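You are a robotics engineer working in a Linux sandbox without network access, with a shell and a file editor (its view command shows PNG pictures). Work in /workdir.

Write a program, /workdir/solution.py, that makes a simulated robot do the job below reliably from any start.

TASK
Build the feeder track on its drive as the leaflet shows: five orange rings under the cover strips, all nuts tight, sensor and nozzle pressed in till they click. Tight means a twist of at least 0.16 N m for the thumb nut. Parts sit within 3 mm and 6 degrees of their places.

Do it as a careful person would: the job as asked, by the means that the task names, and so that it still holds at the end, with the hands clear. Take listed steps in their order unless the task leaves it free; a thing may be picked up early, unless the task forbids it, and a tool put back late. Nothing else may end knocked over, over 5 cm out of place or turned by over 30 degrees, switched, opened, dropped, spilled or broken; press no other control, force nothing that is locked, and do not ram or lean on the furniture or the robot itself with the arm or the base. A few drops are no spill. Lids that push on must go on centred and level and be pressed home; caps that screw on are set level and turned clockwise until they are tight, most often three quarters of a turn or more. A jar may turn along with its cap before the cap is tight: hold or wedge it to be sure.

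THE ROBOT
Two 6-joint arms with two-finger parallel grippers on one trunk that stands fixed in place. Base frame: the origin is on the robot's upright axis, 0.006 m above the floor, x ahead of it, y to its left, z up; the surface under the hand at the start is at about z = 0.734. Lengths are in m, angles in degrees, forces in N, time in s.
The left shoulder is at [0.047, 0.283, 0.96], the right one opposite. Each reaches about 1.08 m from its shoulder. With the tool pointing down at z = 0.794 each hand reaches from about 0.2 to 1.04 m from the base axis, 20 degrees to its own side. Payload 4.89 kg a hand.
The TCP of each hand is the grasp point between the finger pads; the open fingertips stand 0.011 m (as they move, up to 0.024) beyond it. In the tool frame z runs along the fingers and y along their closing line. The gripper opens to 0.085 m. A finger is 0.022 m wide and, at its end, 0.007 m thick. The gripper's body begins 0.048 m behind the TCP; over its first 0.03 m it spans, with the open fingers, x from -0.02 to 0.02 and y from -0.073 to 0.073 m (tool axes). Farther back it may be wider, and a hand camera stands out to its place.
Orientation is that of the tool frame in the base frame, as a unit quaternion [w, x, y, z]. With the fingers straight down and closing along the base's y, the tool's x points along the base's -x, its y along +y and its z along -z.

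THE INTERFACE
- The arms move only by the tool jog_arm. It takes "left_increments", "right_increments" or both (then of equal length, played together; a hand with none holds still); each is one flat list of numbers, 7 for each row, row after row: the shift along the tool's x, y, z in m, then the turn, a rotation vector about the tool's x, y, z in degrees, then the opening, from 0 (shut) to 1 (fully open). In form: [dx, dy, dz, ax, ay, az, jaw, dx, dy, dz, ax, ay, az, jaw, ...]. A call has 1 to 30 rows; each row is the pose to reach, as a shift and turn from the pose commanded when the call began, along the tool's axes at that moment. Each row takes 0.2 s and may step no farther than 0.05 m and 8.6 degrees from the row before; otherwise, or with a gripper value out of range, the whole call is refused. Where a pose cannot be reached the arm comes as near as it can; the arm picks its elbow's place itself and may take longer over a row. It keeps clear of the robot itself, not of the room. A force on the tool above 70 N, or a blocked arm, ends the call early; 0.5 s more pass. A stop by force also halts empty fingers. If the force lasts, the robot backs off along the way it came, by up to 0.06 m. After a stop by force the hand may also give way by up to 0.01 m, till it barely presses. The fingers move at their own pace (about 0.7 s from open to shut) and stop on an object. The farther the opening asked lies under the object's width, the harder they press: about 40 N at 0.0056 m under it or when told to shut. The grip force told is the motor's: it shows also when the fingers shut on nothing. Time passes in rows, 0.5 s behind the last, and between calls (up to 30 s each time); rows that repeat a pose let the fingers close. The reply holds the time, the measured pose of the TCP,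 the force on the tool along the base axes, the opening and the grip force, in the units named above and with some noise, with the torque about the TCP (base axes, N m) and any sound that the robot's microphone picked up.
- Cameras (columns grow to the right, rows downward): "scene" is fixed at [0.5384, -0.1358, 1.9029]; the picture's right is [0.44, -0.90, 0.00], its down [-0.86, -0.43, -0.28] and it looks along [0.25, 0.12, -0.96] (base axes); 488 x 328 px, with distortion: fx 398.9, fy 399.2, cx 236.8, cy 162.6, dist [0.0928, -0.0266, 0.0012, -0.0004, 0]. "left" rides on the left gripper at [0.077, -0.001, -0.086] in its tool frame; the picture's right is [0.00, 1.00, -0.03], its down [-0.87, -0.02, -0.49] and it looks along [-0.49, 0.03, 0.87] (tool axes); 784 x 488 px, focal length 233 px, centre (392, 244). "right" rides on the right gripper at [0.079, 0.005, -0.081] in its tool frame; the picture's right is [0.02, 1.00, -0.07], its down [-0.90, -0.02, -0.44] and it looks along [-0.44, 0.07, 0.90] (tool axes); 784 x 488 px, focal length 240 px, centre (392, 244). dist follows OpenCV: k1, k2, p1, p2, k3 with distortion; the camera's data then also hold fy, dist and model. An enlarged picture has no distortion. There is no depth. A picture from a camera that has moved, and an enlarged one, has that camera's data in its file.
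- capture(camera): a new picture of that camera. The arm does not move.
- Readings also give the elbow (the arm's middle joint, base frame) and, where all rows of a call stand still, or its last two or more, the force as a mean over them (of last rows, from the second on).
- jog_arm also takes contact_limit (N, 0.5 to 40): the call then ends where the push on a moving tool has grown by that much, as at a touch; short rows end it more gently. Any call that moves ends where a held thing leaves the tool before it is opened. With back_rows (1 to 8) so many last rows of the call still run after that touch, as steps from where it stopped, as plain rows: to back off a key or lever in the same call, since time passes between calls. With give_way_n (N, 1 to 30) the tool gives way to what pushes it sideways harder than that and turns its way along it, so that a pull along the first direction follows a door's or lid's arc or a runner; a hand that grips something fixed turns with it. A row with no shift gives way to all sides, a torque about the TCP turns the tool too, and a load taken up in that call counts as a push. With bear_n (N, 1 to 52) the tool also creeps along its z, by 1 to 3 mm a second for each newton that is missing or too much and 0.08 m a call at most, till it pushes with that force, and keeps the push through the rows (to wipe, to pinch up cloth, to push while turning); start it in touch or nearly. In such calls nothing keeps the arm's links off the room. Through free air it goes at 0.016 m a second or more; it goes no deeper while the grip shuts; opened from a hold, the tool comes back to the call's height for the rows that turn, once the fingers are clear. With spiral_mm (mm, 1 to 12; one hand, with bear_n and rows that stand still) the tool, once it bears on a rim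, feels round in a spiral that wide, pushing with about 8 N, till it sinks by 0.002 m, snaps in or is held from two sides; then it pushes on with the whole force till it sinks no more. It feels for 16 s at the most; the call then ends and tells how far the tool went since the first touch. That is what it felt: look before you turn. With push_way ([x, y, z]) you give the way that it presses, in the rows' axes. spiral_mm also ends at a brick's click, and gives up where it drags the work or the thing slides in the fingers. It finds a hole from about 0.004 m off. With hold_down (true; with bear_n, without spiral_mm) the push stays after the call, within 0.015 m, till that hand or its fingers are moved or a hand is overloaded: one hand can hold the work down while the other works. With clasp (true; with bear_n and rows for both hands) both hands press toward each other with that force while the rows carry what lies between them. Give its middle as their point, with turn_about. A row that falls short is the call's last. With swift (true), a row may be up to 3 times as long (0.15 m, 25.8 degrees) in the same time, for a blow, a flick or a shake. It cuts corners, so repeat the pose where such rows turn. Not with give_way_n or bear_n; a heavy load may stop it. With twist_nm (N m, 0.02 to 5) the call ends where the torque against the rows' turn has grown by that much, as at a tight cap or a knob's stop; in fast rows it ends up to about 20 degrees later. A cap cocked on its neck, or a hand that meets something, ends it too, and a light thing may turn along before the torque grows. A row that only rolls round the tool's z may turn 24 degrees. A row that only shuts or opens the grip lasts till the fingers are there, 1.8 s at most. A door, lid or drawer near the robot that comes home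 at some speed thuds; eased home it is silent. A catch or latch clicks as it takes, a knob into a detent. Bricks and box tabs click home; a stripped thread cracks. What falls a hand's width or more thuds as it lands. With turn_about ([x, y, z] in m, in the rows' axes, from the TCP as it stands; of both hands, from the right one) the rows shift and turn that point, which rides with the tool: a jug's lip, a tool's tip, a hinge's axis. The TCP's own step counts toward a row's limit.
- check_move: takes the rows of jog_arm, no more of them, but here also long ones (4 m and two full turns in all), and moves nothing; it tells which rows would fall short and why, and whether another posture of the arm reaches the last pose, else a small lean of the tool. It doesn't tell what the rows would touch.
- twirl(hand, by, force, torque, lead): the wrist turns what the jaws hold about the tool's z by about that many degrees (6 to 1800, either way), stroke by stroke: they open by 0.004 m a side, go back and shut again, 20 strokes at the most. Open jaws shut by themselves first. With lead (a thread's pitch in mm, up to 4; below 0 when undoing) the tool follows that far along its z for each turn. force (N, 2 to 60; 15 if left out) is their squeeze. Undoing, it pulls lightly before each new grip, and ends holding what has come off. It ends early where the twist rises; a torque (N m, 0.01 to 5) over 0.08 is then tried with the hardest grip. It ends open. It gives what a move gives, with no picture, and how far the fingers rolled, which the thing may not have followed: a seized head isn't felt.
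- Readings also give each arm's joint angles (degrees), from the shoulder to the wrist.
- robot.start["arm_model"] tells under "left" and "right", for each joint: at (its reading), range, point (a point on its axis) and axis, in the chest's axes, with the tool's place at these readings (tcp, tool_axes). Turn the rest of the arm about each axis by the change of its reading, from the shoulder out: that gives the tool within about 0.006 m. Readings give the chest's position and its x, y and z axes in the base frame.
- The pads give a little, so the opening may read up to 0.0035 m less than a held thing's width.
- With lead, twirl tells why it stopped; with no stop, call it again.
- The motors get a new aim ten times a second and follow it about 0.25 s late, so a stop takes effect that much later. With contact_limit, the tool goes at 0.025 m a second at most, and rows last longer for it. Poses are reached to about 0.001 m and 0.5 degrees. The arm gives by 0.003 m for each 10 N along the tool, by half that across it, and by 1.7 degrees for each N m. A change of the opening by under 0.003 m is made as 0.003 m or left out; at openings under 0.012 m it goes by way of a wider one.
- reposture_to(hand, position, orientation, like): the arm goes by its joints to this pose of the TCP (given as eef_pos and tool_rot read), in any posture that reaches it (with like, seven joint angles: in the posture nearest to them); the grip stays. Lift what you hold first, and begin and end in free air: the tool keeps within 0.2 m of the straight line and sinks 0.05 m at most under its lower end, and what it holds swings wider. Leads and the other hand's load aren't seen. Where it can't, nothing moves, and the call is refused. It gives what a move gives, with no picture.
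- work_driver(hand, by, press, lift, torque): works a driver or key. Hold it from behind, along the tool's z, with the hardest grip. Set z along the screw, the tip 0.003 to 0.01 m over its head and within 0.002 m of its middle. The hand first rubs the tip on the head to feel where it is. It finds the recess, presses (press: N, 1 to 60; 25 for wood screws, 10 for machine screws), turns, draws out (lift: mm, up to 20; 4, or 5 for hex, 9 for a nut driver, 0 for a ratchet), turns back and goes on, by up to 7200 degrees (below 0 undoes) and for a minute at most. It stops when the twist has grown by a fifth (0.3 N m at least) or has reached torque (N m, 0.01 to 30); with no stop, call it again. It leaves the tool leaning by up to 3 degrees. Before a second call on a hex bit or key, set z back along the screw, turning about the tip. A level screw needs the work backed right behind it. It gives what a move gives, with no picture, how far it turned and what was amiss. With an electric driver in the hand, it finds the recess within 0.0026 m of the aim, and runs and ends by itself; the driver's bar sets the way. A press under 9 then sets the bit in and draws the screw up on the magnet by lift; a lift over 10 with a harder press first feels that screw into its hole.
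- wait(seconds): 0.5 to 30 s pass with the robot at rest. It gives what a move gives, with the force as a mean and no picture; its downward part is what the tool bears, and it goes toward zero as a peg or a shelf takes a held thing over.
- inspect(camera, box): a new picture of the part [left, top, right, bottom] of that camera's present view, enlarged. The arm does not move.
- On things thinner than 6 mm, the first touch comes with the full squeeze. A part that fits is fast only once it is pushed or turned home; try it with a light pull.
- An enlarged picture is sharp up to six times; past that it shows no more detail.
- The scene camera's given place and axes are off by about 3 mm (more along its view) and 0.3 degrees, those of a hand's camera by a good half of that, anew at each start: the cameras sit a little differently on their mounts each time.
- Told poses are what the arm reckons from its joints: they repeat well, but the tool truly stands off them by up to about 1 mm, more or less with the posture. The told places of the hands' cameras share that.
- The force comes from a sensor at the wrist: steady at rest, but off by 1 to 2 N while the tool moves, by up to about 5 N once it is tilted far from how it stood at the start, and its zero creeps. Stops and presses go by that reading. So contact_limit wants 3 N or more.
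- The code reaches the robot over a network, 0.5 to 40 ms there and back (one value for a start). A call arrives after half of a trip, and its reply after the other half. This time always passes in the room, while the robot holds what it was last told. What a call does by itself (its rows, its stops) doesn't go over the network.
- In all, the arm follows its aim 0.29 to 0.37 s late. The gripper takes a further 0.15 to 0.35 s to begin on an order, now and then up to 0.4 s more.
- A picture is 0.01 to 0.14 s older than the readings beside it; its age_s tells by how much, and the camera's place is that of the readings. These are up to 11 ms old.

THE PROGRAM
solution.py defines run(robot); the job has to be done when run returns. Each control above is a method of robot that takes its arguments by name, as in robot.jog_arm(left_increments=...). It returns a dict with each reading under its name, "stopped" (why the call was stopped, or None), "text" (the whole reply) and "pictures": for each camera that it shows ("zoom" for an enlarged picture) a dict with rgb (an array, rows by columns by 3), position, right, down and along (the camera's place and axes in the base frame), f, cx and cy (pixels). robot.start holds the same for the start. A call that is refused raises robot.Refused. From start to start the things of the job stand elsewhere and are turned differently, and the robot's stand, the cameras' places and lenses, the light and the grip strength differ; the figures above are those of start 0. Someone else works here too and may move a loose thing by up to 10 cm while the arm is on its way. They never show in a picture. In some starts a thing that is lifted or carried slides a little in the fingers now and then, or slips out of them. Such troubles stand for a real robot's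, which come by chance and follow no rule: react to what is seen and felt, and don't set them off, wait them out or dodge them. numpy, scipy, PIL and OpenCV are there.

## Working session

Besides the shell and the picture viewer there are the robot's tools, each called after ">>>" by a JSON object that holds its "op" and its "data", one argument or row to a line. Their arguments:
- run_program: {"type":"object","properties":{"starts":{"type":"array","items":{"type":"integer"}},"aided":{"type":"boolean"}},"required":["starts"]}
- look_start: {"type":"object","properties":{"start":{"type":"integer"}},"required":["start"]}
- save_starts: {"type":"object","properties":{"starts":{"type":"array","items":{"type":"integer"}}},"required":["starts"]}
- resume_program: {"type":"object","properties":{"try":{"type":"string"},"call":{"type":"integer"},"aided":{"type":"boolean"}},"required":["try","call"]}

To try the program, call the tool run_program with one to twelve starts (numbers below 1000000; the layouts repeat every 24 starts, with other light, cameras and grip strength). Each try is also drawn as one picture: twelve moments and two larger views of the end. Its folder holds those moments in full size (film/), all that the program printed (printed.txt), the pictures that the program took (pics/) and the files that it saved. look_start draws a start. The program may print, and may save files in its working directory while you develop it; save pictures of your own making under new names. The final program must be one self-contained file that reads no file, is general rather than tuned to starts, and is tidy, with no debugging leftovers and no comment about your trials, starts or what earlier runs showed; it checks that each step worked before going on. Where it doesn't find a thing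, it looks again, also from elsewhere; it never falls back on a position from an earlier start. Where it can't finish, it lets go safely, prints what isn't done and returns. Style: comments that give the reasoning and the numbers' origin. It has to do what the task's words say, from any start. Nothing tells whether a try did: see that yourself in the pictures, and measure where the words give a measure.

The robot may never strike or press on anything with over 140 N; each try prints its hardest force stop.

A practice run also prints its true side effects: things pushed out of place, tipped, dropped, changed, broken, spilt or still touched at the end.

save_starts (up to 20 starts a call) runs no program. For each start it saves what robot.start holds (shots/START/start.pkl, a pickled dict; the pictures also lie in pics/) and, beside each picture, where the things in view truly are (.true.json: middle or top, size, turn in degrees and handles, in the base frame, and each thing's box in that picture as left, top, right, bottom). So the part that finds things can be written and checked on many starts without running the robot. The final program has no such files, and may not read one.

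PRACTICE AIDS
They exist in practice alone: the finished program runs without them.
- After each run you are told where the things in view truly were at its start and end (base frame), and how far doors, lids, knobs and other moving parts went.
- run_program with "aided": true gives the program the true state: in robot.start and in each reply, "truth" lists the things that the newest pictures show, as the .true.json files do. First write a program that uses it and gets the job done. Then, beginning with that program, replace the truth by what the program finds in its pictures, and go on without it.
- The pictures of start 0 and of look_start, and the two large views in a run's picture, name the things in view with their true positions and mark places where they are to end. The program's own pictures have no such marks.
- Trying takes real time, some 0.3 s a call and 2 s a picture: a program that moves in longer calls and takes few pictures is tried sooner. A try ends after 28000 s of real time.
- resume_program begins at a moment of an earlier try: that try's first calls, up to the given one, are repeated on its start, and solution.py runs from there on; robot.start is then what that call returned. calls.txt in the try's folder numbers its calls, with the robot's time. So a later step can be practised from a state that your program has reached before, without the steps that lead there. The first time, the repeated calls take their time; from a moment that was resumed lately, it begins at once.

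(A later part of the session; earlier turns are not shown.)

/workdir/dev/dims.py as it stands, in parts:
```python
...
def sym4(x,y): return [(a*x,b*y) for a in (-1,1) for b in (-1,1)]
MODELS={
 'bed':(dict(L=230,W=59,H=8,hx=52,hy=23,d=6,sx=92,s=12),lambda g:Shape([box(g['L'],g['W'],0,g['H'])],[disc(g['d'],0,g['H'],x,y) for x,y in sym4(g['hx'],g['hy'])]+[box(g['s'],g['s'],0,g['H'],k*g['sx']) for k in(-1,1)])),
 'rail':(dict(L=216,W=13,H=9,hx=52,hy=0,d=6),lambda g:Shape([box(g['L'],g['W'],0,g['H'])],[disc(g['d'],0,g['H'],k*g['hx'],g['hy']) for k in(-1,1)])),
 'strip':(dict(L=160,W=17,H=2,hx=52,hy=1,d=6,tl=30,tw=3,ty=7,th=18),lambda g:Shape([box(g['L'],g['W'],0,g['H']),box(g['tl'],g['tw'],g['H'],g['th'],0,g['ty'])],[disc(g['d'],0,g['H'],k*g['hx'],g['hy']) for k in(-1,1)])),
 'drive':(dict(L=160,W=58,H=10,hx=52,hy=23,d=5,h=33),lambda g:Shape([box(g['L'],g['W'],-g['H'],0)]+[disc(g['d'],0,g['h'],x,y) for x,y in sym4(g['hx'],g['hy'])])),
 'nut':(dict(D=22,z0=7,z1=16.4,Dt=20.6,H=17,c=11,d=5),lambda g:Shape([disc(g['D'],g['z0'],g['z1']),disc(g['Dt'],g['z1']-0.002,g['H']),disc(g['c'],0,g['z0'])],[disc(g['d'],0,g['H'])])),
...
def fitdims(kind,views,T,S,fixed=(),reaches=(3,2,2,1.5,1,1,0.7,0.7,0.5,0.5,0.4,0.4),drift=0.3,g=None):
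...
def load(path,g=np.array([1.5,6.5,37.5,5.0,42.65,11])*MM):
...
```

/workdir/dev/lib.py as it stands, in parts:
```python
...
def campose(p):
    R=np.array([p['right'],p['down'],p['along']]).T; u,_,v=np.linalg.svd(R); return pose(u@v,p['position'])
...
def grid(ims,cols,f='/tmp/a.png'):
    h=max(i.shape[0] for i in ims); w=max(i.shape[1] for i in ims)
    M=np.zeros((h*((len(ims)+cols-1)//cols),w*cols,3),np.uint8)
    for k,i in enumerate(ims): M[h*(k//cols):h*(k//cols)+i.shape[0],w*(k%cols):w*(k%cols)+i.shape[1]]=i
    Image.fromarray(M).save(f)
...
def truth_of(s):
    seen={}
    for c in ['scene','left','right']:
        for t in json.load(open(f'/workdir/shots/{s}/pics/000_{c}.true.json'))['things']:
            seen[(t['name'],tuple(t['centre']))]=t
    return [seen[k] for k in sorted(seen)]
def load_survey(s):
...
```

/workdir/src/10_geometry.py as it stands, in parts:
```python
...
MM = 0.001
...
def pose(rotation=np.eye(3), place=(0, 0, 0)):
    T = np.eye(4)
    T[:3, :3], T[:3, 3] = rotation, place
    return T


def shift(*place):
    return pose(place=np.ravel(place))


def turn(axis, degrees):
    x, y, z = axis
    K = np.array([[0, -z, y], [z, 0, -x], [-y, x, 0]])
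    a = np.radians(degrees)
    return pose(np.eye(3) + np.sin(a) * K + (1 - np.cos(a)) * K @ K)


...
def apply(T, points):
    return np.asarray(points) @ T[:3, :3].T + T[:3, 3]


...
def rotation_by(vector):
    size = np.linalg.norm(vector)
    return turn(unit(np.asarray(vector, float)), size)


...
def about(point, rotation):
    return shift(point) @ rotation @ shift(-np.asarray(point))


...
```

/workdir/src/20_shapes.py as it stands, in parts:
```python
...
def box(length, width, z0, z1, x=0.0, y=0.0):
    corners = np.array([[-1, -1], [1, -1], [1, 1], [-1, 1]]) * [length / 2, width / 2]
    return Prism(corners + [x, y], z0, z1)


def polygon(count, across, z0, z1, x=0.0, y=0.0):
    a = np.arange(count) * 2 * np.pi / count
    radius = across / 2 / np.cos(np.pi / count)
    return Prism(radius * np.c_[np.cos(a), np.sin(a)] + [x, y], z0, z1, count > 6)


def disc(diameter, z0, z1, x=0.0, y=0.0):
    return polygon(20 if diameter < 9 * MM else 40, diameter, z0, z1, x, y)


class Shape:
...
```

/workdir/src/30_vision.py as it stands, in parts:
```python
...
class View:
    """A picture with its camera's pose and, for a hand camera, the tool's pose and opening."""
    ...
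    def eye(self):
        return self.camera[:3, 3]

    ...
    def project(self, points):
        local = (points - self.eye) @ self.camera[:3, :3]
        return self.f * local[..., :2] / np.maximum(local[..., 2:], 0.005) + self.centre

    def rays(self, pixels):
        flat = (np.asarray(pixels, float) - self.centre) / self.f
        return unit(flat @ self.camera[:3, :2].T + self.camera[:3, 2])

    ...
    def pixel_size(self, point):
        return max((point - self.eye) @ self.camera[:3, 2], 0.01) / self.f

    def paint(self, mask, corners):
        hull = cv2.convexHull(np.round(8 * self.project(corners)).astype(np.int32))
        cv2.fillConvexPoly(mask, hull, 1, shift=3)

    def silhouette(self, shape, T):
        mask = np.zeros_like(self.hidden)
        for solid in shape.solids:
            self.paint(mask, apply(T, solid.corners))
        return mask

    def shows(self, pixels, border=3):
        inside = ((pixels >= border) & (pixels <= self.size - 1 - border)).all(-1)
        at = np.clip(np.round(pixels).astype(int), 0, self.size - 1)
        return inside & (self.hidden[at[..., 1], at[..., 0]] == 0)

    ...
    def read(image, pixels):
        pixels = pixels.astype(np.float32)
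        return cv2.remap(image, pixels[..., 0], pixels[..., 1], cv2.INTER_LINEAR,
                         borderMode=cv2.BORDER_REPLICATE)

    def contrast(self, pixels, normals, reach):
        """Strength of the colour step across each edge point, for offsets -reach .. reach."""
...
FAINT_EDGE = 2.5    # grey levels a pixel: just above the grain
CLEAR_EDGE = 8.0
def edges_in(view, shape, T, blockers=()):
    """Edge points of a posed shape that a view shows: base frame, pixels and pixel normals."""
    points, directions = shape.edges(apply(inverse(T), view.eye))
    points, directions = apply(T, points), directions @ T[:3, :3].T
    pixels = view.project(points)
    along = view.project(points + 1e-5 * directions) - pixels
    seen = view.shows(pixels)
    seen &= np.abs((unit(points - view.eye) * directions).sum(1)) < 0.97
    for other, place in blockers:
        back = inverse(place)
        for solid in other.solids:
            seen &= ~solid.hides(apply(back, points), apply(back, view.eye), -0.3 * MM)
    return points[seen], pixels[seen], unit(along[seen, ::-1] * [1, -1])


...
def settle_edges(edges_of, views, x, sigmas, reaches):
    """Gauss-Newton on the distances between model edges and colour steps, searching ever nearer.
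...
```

View /tmp/a.png

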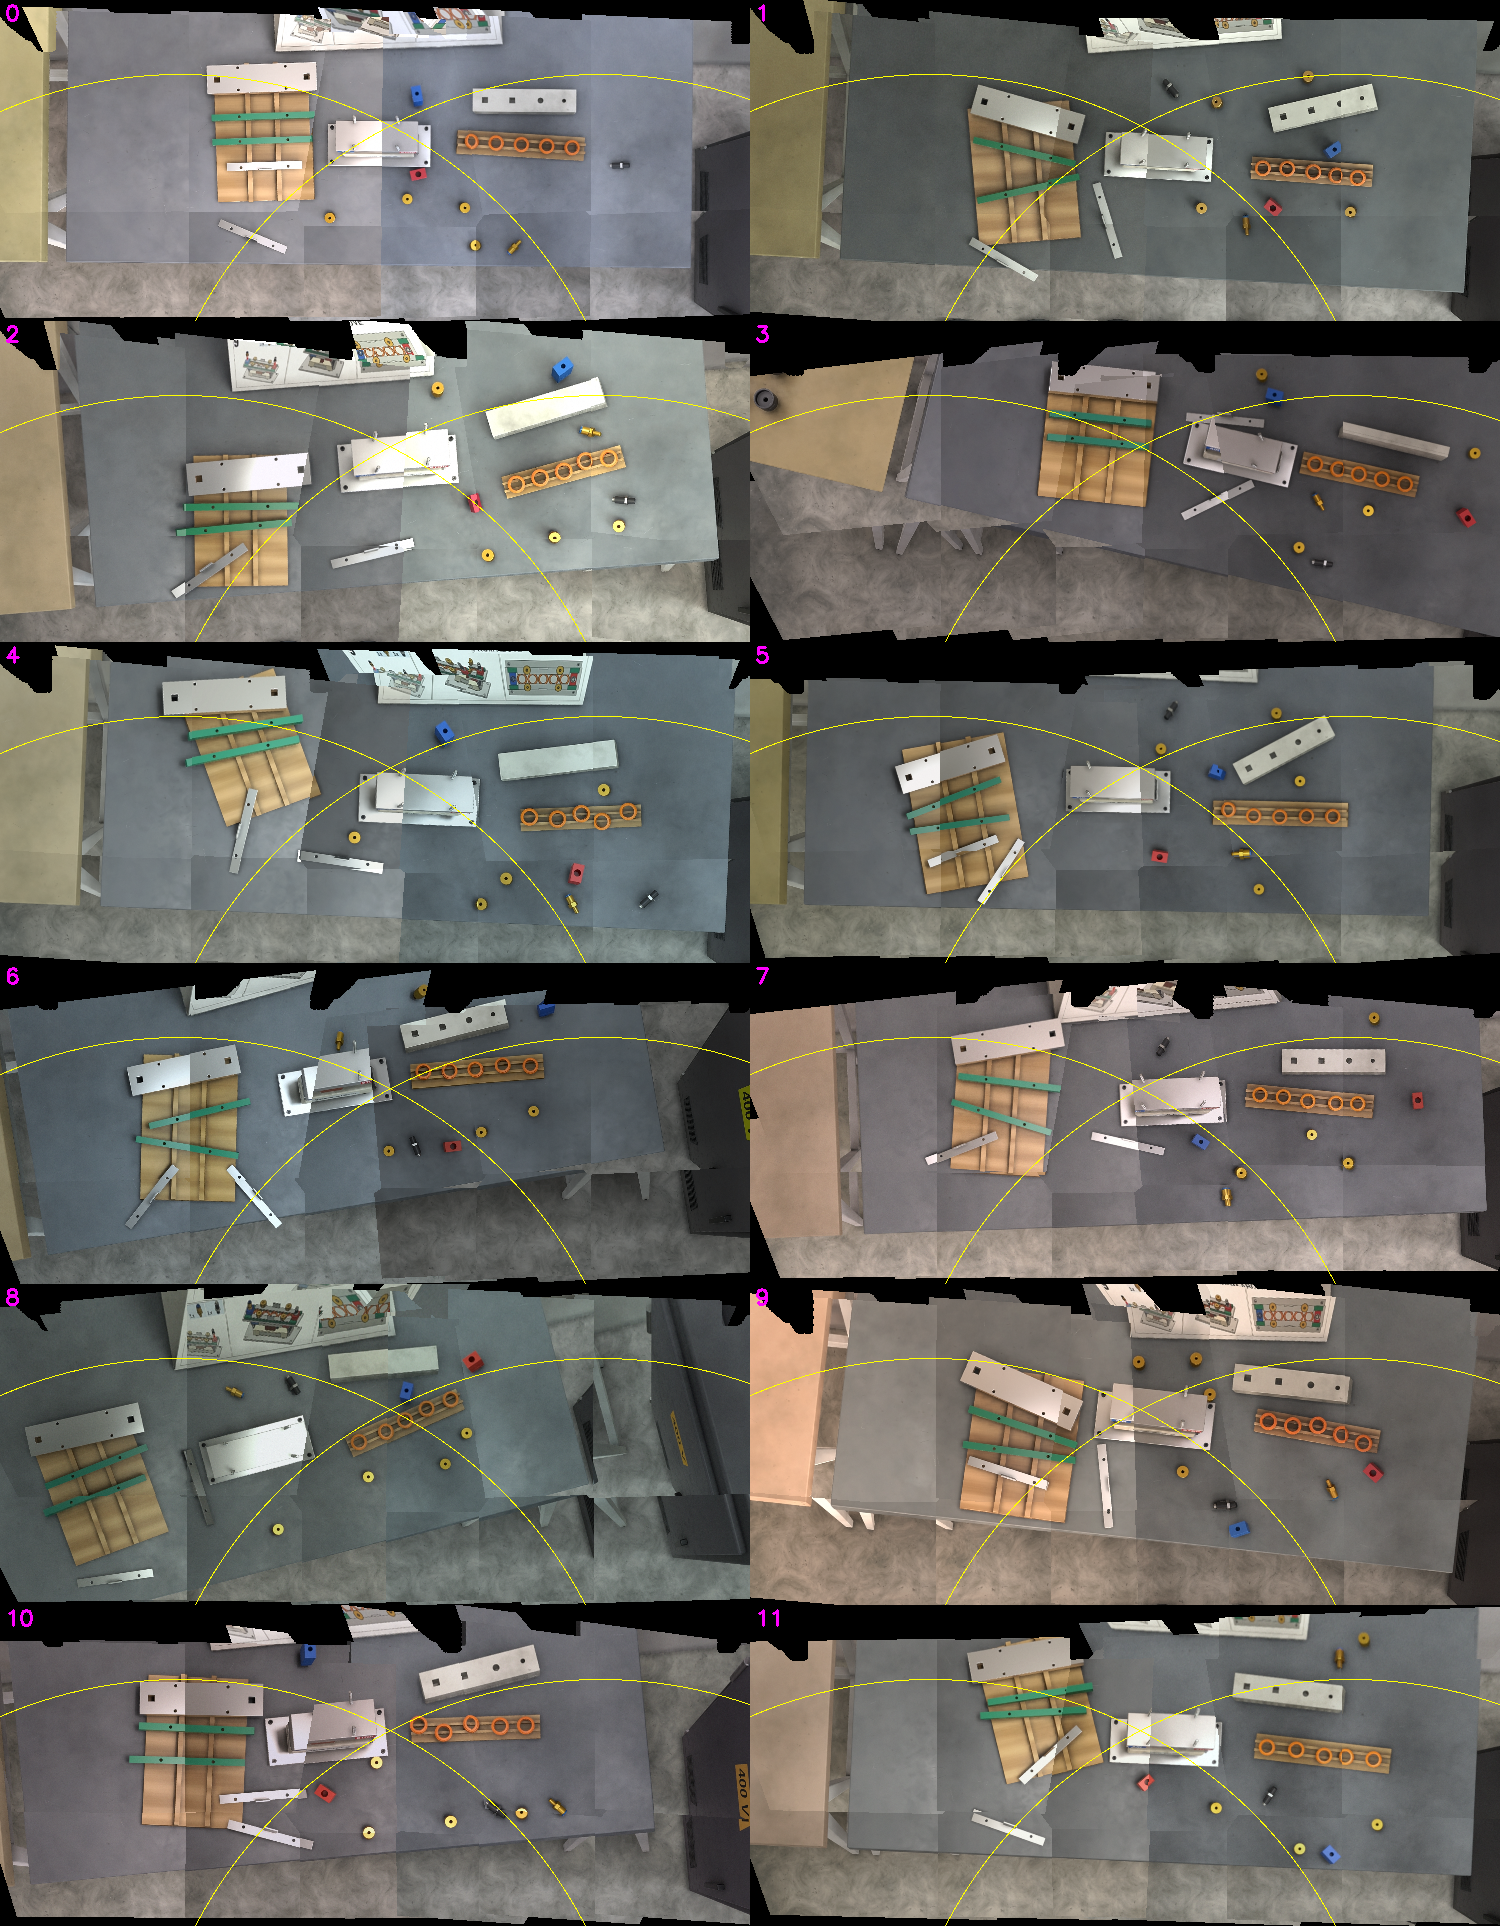

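```bash
cd /workdir; cat > /tmp/t.py <<'EOF'
exec(open('/workdir/dev/dims.py').read())
V=load('/workdir/runs/005_start0/geo0.pkl'); S=0.926
def at(x,y,z,yaw): return shift(x,y,z)@turn(Z,yaw)
MODELS['drive']=(dict(L=170,W=56,H=10,hx=50,hy=23.1,d=5,h=32,bl=220,bw=90,z0=-74,z1=-68,ml=160,mw=50,m0=-60,m1=-38),lambda g:Shape([box(g['L'],g['W'],-g['H'],0),box(g['bl'],g['bw'],g['z0'],g['z1']),box(g['ml'],g['mw'],g['m0'],g['m1'])]+[disc(g['d'],0,g['h'],x,y) for x,y in sym4(g['hx'],g['hy'])]))
d=fitdims('drive',V['drive'],at(0.8327,0.0225,0.802,-90.5),S,reaches=(4,3,3,3,2,2,2,1.5,1,1,.7,.5,.5))
MODELS['rack']=(dict(L=280,W=190,t=5,bl=280,bw=10,by=30,h=14),lambda g:Shape([box(g['L'],g['W'],0,g['t'])]+[box(g['bl'],g['bw'],g['t'],g['h'],0,k*g['by']) for k in(-1,1)]))
MODELS['holder']=(dict(L=200,W=42,H=20),lambda g:Shape([box(g['L'],g['W'],0,g['H'])]))
SV=load_survey(0)
def near(p,n=4,SV=SV): return sorted([v for v in SV['survey'] if v.shows(v.project(np.array(p)))],key=lambda v:np.linalg.norm(v.eye-p))[:n]
R=(6,5,5,4,3,3,2,2,2,1.5,1,1)
r=fitdims('rack',near([0.85,0.25,0.74])+V['rail'],at(0.856,0.253,0.7338,2),1,reaches=R,fixed=['t'])
r2=fitdims('rack',near([0.83,-0.26,0.74])+V['ring'],at(0.831,-0.262,0.7338,86.5),1,reaches=R,g=dict(L=250,W=46,t=5,bl=240,bw=5,by=7.5,h=14),fixed=['t'])
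h=fitdims('holder',near([0.92,-0.27,0.74]),at(0.917,-0.268,0.7338,90),1,reaches=R)
for s,p,yaw in ((2,(0.945,-0.31,0.731),106),(4,(0.88,-0.335,0.737),96),(8,(0.96,0.013,0.734),92)):
    fitdims('holder',near(p,4,load_survey(s)),at(*p,yaw),1,reaches=(10,8,8)+R,g=dict(L=215,W=44,H=22))
h3=fitdims('holder',near((0.88,-0.51,0.746),4,load_survey(3)),at(0.876,-0.512,0.746,77),1,reaches=(10,8,8)+R,g=dict(L=200,W=22,H=44))
for v in SV['wide']: print(v.eye)
grid([d[0],d[4],r[0],r2[0],SV['wide'][0].rgb,SV['wide'][1].rgb],2)
# leaflet corners from the two oblique pictures of run 002
def cam(f):
    j=json.load(open(f+'.json')); j['rgb']=np.array(Image.open(f+'.png').convert('RGB')); return View(j,campose(j))
a=cam('/workdir/runs/002_start0/pics/006_right'); b=cam('/workdir/runs/002_start0/pics/011_zoom')
k=1568/1540
def tri(u,w):
    A=np.zeros((3,3));B=np.zeros(3)
    for v,p in ((a,np.array(u)*k-[0,976]),(b,np.array(w)*k-[784,1952])):
        r=v.rays(p);M=np.eye(3)-np.outer(r,r);A+=M;B+=M@v.eye
    return np.linalg.solve(A,B)
print(tri((389,1023),(1206,2022)),tri((418,1215),(1098,2228)),tri((191,1258),(803,2107)))
EOF
python3 /tmp/t.py
```

```text
drive {'L': 167.61, 'W': 53.94, 'H': 10.58, 'hx': 49.91, 'hy': 22.95, 'd': 3.52, 'h': 28.74, 'bl': 222.81, 'bw': 91.14, 'z0': -69.93, 'z1': -69.87, 'ml': 160.57, 'mw': 49.96, 'm0': -62.26, 'm1': -36.55} 
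  origin [0.8316 0.0228 0.8057] mid [0.8314 0.0228 0.7866] yaw -90.52 tilt 0.42 rms [0.14 0.17 0.18 0.15 0.17 0.13] 
  drift [[-0.02, -0.08, 0.12], [0.38, -0.1, -0.13], [0.18, -0.02, -0.21], [0.33, 0.46, -0.15], [-0.28, -0.0, 0.47], [-0.6, -0.25, -0.1]]Traceback (most recent call last):
  File "/tmp/t.py", line 8, in <module>
    SV=load_survey(0)
  File "<string>", line 27, in load_survey
  File "/workdir/src/30_vision.py", line 183, in true_mount
    points, directions = pad_edges()
                         ~~~~~~~~~^^
TypeError: pad_edges() missing 1 required positional argument: 'g'
```

View /tmp/a.png

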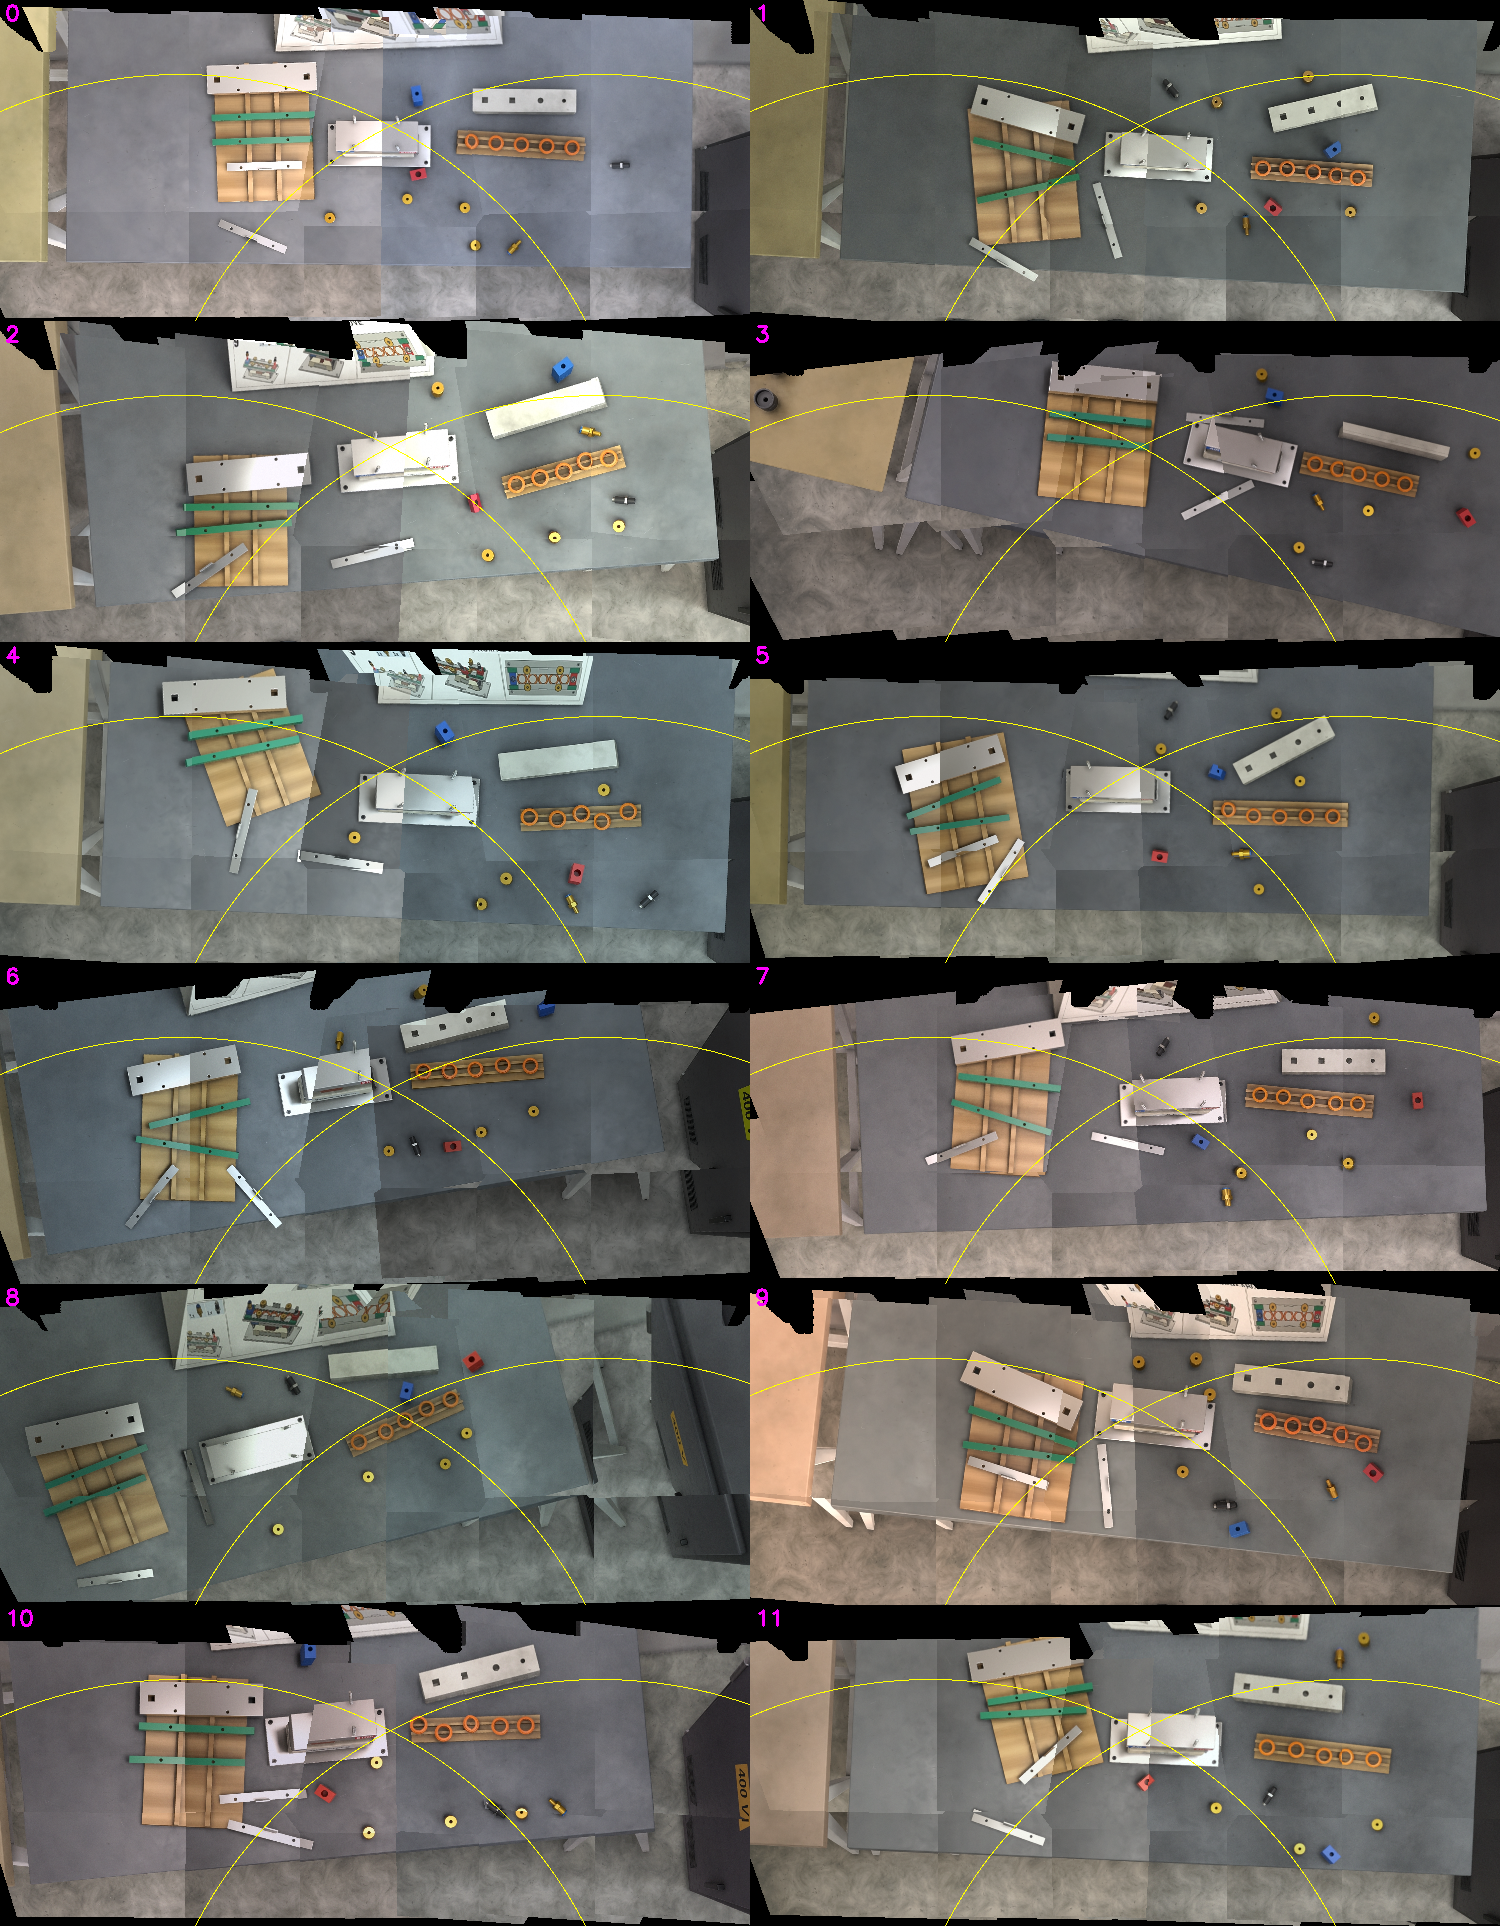

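```bash
cd /workdir; sed -i 's/pad_edges/pad_edges_g/g' dev/fingers.py; sed -i "s/L=170,W=56,H=10,hx=50,hy=23.1,d=5,h=32,bl=220,bw=90,z0=-74,z1=-68/L=168,W=54,H=10,hx=50,hy=23.1,d=5,h=31,bl=223,bw=91,z0=-78,z1=-70/; s/at(0.8327,0.0225,0.802,-90.5),S,reaches=(4,3,3,3,2,2,2,1.5,1,1,.7,.5,.5)/at(0.8316,0.0228,0.8057,-90.5),S,reaches=(2,1.5,1.5,1,1,.7,.7,.7),fixed=['d','z0']/" /tmp/t.py; rm /tmp/a.png; python3 /tmp/t.py | grep -v drift
```

```text
drive {'L': 167.34, 'W': 53.8, 'H': 10.85, 'hx': 49.91, 'hy': 23.11, 'd': 5.0, 'h': 30.16, 'bl': 223.07, 'bw': 91.03, 'z0': -78.0, 'z1': -70.52, 'ml': 161.0, 'mw': 49.76, 'm0': -62.69, 'm1': -37.01} 
  origin [0.8314 0.0228 0.806 ] mid [0.8313 0.0228 0.7838] yaw -90.51 tilt 0.14 rms [0.13 0.16 0.18 0.15 0.14 0.13] 
rack {'L': 277.75, 'W': 191.22, 't': 5.0, 'bl': 277.87, 'bw': 9.24, 'by': 28.75, 'h': 13.48} 
  origin [0.8568 0.2548 0.7357] mid [0.8568 0.2548 0.7424] yaw 1.91 tilt 0.04 rms [0.13 0.2  0.23 0.18 0.08 0.08 0.1  0.12 0.12 0.19] 
rack {'L': 254.43, 'W': 47.84, 't': 5.0, 'bl': 242.24, 'bw': 4.94, 'by': 7.98, 'h': 13.12} 
  origin [ 0.831  -0.2625  0.7354] mid [ 0.831  -0.2625  0.7419] yaw 86.52 tilt 0.14 rms [0.22 0.27 0.31 0.24 0.16 0.08 0.22 0.18] 
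holder {'L': 204.14, 'W': 44.78, 'H': 15.7} 
  origin [ 0.9187 -0.2682  0.7354] mid [ 0.9187 -0.2682  0.7433] yaw 89.51 tilt 0.31 rms [0.12 0.13 0.11 0.21] 
holder {'L': 232.25, 'W': 50.34, 'H': 18.22} 
  origin [ 0.9421 -0.3134  0.7402] mid [ 0.9422 -0.3139  0.7493] yaw 107.91 tilt 3.15 rms [0.22 0.37 0.29] 
holder {'L': 226.11, 'W': 47.01, 'H': 30.44} 
  origin [ 0.8874 -0.3346  0.7375] mid [ 0.8833 -0.3351  0.7522] yaw 96.74 tilt 15.55 rms [0.27 0.21 0.22 0.26] 
holder {'L': 215.39, 'W': 47.18, 'H': 17.14} 
  origin [0.962  0.0134 0.7339] mid [0.962  0.0134 0.7424] yaw 95.38 tilt 0.34 rms [0.17 0.14 0.16 0.17] 
holder {'L': 200.72, 'W': 18.95, 'H': 44.95} 
  origin [ 0.8758 -0.5097  0.7444] mid [ 0.8757 -0.5099  0.7669] yaw 76.82 tilt 0.67 rms [0.11 0.08] 
[0.7528 0.0576 1.0861]
[ 0.7517 -0.0556  1.0805]
[ 1.1991 -0.217   1.0185] [ 1.0454 -0.2232  0.7254] [1.0242 0.2264 0.7381]
```

View /tmp/a.png

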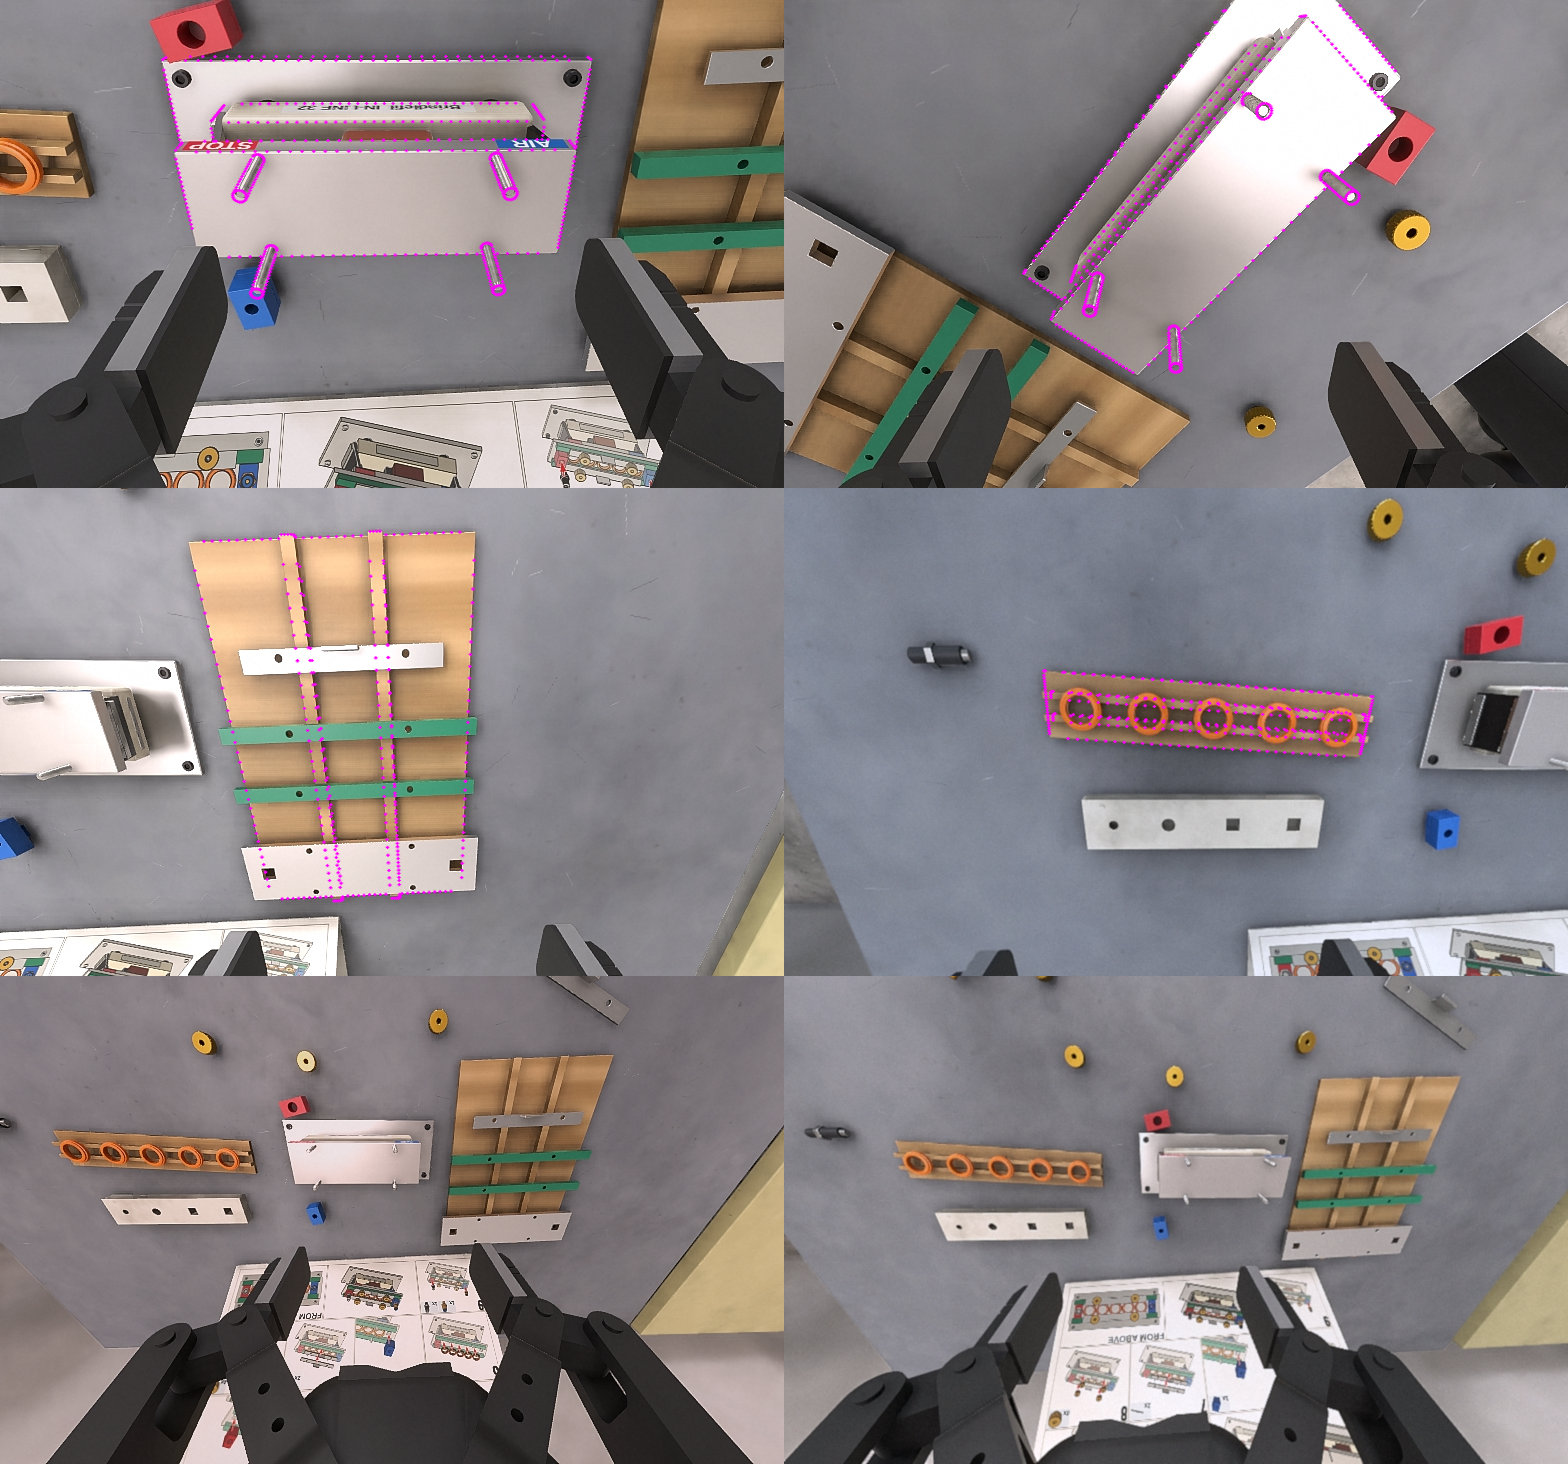

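```bash
cd /workdir; cat > src/25_parts.py <<'EOF'


# ----------------------------------------------------------------------------------------------
# The kit. Sizes are in mm, measured in close pictures from several sides; the whole kit comes
# some percent larger or smaller, which the drive and the bed tell.
# ----------------------------------------------------------------------------------------------

STUDS = [(x, y) for y in (23.1, -23.1) for x in (50, -50)]
SOCKET_X = 94           # the bed's square sockets; STOP is at +x, AIR at -x
STUD_HEIGHT, DRIVE_HEIGHT = 30.5, 78


def kit_shape(kind, scale):
    """A thing's shape. Parts stand on z = 0 as built in; the drive has its top there."""
    k = scale * MM

    def slab(*sizes):
        return box(*np.multiply(sizes, k))

    def rod(*sizes):
        return disc(*np.multiply(sizes, k))

    def hexagon(*sizes):
        return polygon(6, *np.multiply(sizes, k))

    def block(bore):
        return [slab(19.8, 31.7, 8, 30), slab(11.8, 11.8, 0.3, 8)], [rod(bore, 15, 30)]

    def rack(length, width, batten, aside, short):
        return [slab(length, width, 0, 6)] + [slab(length - short, batten, 6, 14.5, 0, y)
                                              for y in (-aside, aside)], []

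    return Shape(*{
        "drive": lambda: ([slab(167.5, 53.9, -11, 0), slab(223.2, 91.2, -DRIVE_HEIGHT, -70.5)]
                          + [rod(5, 0, STUD_HEIGHT, x, y) for x, y in STUDS], []),
        "drive body": lambda: ([slab(180, 52, -70, -11)]
                               + [rod(9, -70.5, -65, x, y) for x in (-103, 103) for y in (-37, 37)], []),
        "bed": lambda: ([slab(229.5, 59, 0, 8)],
                        [rod(5.8, 0, 8, x, y) for x, y in STUDS]
                        + [slab(12.6, 12.6, 0, 8, x) for x in (-SOCKET_X, SOCKET_X)]),
        "rail": lambda: ([slab(215.5, 12.8, 0, 9)], [rod(5.8, 0, 9, x) for x in (-50, 50)]),
        "strip": lambda: ([slab(159.4, 16.8, 0, 3), slab(27.8, 2.8, 3, 17.8, 0, 7)],
                          [rod(5.8, 0, 3, x, 2) for x in (-50, 50)]),
        "stop": lambda: block(12.3),
        "air": lambda: block(8.3),
        "ring": lambda: ([rod(31.9, 0, 4.5), rod(29.5, 4.5, 6.9)], [rod(22.8, 0, 6.9)]),
        "nut": lambda: ([rod(21.6, 6, 16.6), rod(11.8, 0, 6)], [rod(5.5, 0, 16.6)]),
        "sensor": lambda: ([rod(11.8, 0.3, 14), hexagon(16.1, 14, 19), rod(13.8, 19, 37.9),
                            rod(9, 37.9, 42.7)], []),
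        "nozzle": lambda: ([rod(7.9, 0.4, 14), hexagon(15.3, 14, 22), rod(13.8, 22, 35.8),
                            rod(12, 35.8, 38.7)], []),
        "holder": lambda: ([slab(220, 48, 0, 18)], []),
        "big rack": lambda: rack(278, 191, 9.5, 28.8, 0),
        "ring rack": lambda: rack(254, 48, 5, 8, 12),
    }[kind]())
EOF
cat >> src/30_vision.py <<'EOF'


def fit(shape, T, views, reaches, sigmas=(10, 10, 10, 10, 10, 10), frame=np.eye(3), blockers=(),
        size_sigma=1e-4):
    """Refines a pose. sigmas: how far it may be off, in mm and degrees along the frame's axes.

    With size_sigma (percent) the size is fitted too; the pose's axes then have that length."""
    middle = apply(T, shape.middle)

    def posed(x):
        change = rotation_by(frame @ x[3:6]) @ pose(np.eye(3) * (1 + x[6] / 100))
        return shift(frame @ x[:3] * MM) @ about(middle, change) @ T

    def edges_of(view, x):
        points, pixels, normals = edges_in(view, shape, posed(x), blockers)
        axes = view.camera[:3, :3]
        outward = (normals * (pixels - view.centre)).sum(1, keepdims=True) / view.f
        pull = (normals @ axes[:, :2].T - outward * axes[:, 2]) * view.f
        pull /= (points - view.eye) @ axes[:, 2:]
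        lever = points - middle - frame @ x[:3] * MM
        slopes = np.c_[pull @ frame * MM, np.radians(np.cross(lever, pull) @ frame),
                       (lever * pull).sum(1) / 100]
        return pixels, normals, slopes, view.pixel_size(middle)

    return posed(settle_edges(edges_of, views, np.zeros(7), [*sigmas, size_sigma], reaches)[0])


def edge_score(shape, T, views, tolerance, blockers=()):
    """The share of a posed shape's edges that have a colour step within the tolerance (mm)."""
    found, count = 0.0, 0
    for view in views:
        _, pixels, normals = edges_in(view, shape, T, blockers)
        if len(pixels):
            span = max(tolerance * MM / view.pixel_size(T[:3, 3]), 1.3)
            n = int(np.ceil(span))
            clear = np.clip((view.contrast(pixels, normals, n) - 0.6 * FAINT_EDGE) / CLEAR_EDGE, 0, 1)
            found += (clear * np.exp(-0.5 * (np.arange(-n, n + 1) / span) ** 2)).max(1).sum()
            count += len(pixels)
    return found / (count + 15)
EOF
sed -i 's/points, directions = shape.edges(apply(inverse(T), view.eye))/points, directions = shape.edges(apply(np.linalg.inv(T), view.eye))/' src/30_vision.py
cat >> dev/lib.py <<'EOF'
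KN={'track bed':'bed','guide rail':'rail','cover strip':'strip','stop block':'stop','air block':'air','trial ring':'ring','queue sensor':'sensor','blast nozzle':'nozzle','thumb nut':'nut'}
def true_things(s):
    tr=truth_of(s); S=[t for t in tr if t['name']=='track bed'][0]['size'][0]/0.23; out=[]
    for t in tr:
        k=KN[t['name']]; sh=kit_shape(k,S)
        out.append((k,sh,shift(t['centre'])@turn(Z,t['yaw'])@turn(X,t['tilt'] if t['tilt']>20 else 0)@shift(-sh.middle),t))
    return S,out
EOF
cat > /tmp/t.py <<'EOF'
exec(open('/workdir/dev/lib.py').read())
import collections
acc=collections.defaultdict(list)
for s in range(12):
    V=load_survey(s)['survey']; S,th=true_things(s)
    for vs in (V[:6],V[6:]):
        med=np.median(np.vstack([v.rgb[v.hidden==0][::50] for v in vs]),0); g=med.mean()/med
        t=vs[1].tone; gr=np.median(np.linalg.norm(t[:,2:]-t[:,:-2],axis=-1)/2)
        print(s,med,round(float(gr),2),end=' | ')
        for v in vs:
            hsv=cv2.cvtColor((v.rgb*g/med.mean()).astype(np.float32),cv2.COLOR_RGB2HSV); hsv[...,0]=(hsv[...,0]+60)%360-60
            for k,sh,T,_ in th:
                if not v.shows(v.project(T[:3,3]),20): continue
                m=v.silhouette(sh,T)
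                if k=='ring':
                    h=np.zeros_like(m); v.paint(h,apply(T,sh.holes[0].corners)); 
                    w=cv2.erode(h,np.ones((13,13)))>0
                    if w.sum()>10: acc['wood'].append(np.percentile(hsv[w],[20,50,80],axis=0))
                    m[h>0]=0
                    m=m>0
                else: m=(cv2.erode(m,np.ones((3,3)))>0)&(v.hidden==0)
                if k=='rail':
                    w=v.silhouette(kit_shape('nut',1),T@shift(0,0.022,-0.008))>0
                    if w.sum()>10: acc['wood2'].append(np.percentile(hsv[w],[20,50,80],axis=0))
                if m.sum()>20: acc[k].append(np.percentile(hsv[m],[20,50,80],axis=0))
print()
np.set_printoptions(precision=2)
for k,a in acc.items():
    a=np.array(a); print(k,len(a))
    for c,n in enumerate('HSV'): print('   ',n,'p20',np.percentile(a[:,0,c],[2,20,50]),'med',np.percentile(a[:,1,c],[0,5,50,95,100]),'p80',np.percentile(a[:,2,c],[50,80,98]))
EOF
python3 /tmp/t.py
```

```text
0 [151. 145. 140.] 0.57 | 0 [129. 133. 144.] 0.81 | 1 [101. 102.  88.] 1.18 | 1 [ 99. 104. 101.] 0.75 | 2 [124. 124. 118.] 0.74 | 2 [158. 165. 157.] 0.73 | 3 [107. 102.  98.] 0.64 | 3 [83. 80. 81.] 0.77 | 4 [120. 125. 120.] 0.52 | 4 [ 99. 113. 117.] 0.83 | 5 [101. 104.  97.] 0.48 | 5 [91. 96. 97.] 0.77 | 6 [ 97. 107. 106.] 1.11 | 6 [81. 87. 88.] 0.73 | 7 [133. 124. 117.] 1.05 | 7 [113. 108. 111.] 1.15 | 8 [89. 96. 91.] 1.39 | 8 [ 92. 104. 103.] 1.25 | 9 [143. 131. 117.] 0.52 | 9 [111. 105.  99.] 0.92 | 10 [113. 105. 103.] 1.06 | 10 [108. 107. 110.] 1.18 | 11 [126. 124. 116.] 0.61 | 11 [111. 114. 113.] 1.06 | 
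strip 103
    H p20 [-40.47   1.13 171.32] med [-38.05  12.36 225.2  261.14 270.9 ] p80 [235.9  259.86 284.95]
    S p20 [0.01 0.02 0.03] med [0.01 0.02 0.04 0.11 0.12] p80 [0.06 0.1  0.26]
    V p20 [0.59 1.02 1.26] med [0.75 1.   1.52 2.24 2.39] p80 [1.7  2.09 2.54]
wood2 101
    H p20 [24.53 28.61 31.04] med [23.45 26.6  32.27 34.9  37.41] p80 [ 33.78  34.89 148.9 ]
    S p20 [0.26 0.33 0.38] med [0.27 0.3  0.4  0.49 0.52] p80 [0.42 0.48 0.54]
    V p20 [0.59 0.8  0.97] med [0.77 0.91 1.15 1.46 1.62] p80 [1.28 1.45 1.66]
rail 101
    H p20 [138.06 148.05 152.67] med [149.12 152.17 158.77 165.24 169.45] p80 [159.81 164.57 167.42]
    S p20 [0.29 0.4  0.46] med [0.3  0.33 0.54 0.62 0.64] p80 [0.58 0.61 0.65]
    V p20 [0.53 0.77 0.93] med [0.74 0.92 1.12 1.38 1.5 ] p80 [1.17 1.3  1.46]
bed 38
    H p20 [-49.49 -31.63  -8.59] med [-35.74 -28.57  24.66 274.14 276.87] p80 [235.74 284.33 288.97]
    S p20 [0.01 0.02 0.03] med [0.02 0.02 0.04 0.08 0.09] p80 [0.05 0.07 0.1 ]
    V p20 [1.08 1.26 1.41] med [1.1  1.21 1.52 2.02 2.32] p80 [1.62 1.84 2.31]
air 41
    H p20 [214.71 217.6  218.75] med [214.71 216.01 219.46 222.9  223.25] p80 [220.52 222.83 224.32]
    S p20 [0.46 0.57 0.63] med [0.51 0.56 0.66 0.72 0.73] p80 [0.71 0.74 0.79]
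    V p20 [0.65 0.74 0.92] med [0.67 0.78 1.41 1.8  1.88] p80 [1.62 1.82 1.95]
stop 57
    H p20 [-10.54  -4.32  -0.73] med [-9.94 -9.19 -0.01  4.34  4.48] p80 [0.66 4.26 5.2 ]
    S p20 [0.5  0.58 0.64] med [0.47 0.56 0.68 0.75 0.77] p80 [0.73 0.77 0.81]
    V p20 [0.68 0.8  0.96] med [0.97 1.06 1.5  1.9  2.09] p80 [1.77 1.91 2.11]
nut 96
    H p20 [34.72 38.19 40.12] med [35.74 36.28 41.44 52.98 61.46] p80 [42.14 44.19 56.1 ]
    S p20 [0.26 0.56 0.65] med [0.26 0.51 0.72 0.77 0.79] p80 [0.74 0.78 0.81]
    V p20 [0.5  0.65 0.79] med [1.13 1.24 1.61 2.14 2.34] p80 [1.65 1.97 2.29]
wood 279
    H p20 [20.75 25.64 28.2 ] med [22.   24.88 29.65 31.8  32.37] p80 [30.89 32.47 33.11]
    S p20 [0.3  0.36 0.41] med [0.27 0.35 0.45 0.6  0.68] p80 [0.52 0.62 0.75]
    V p20 [0.42 0.58 0.68] med [0.39 0.52 0.85 1.11 1.36] p80 [1.04 1.3  1.57]
ring 279
    H p20 [19.99 22.35 24.26] med [20.32 21.61 25.71 30.73 35.27] p80 [27.22 30.64 38.74]
    S p20 [0.33 0.57 0.63] med [0.5  0.6  0.72 0.82 0.85] p80 [0.78 0.82 0.87]
    V p20 [0.9  1.16 1.33] med [1.04 1.41 1.81 2.16 2.27] p80 [2.03 2.26 2.46]
nozzle 42
    H p20 [33.45 34.76 37.38] med [35.84 36.35 39.57 43.16 46.45] p80 [ 40.9   51.72 221.  ]
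    S p20 [0.04 0.49 0.57] med [0.54 0.58 0.68 0.78 0.79] p80 [0.75 0.8  0.86]
    V p20 [0.55 0.78 0.88] med [0.74 0.88 1.27 1.5  1.59] p80 [1.7  1.85 2.22]
sensor 45
    H p20 [-19.75 -11.    10.3 ] med [ 26.63  30.41 146.06 236.13 247.22] p80 [241.49 257.93 273.91]
    S p20 [0.02 0.02 0.02] med [0.03 0.03 0.04 0.07 0.11] p80 [0.07 0.09 0.13]
    V p20 [0.25 0.36 0.41] med [0.4  0.42 0.52 0.67 0.75] p80 [0.75 0.85 1.03]
```

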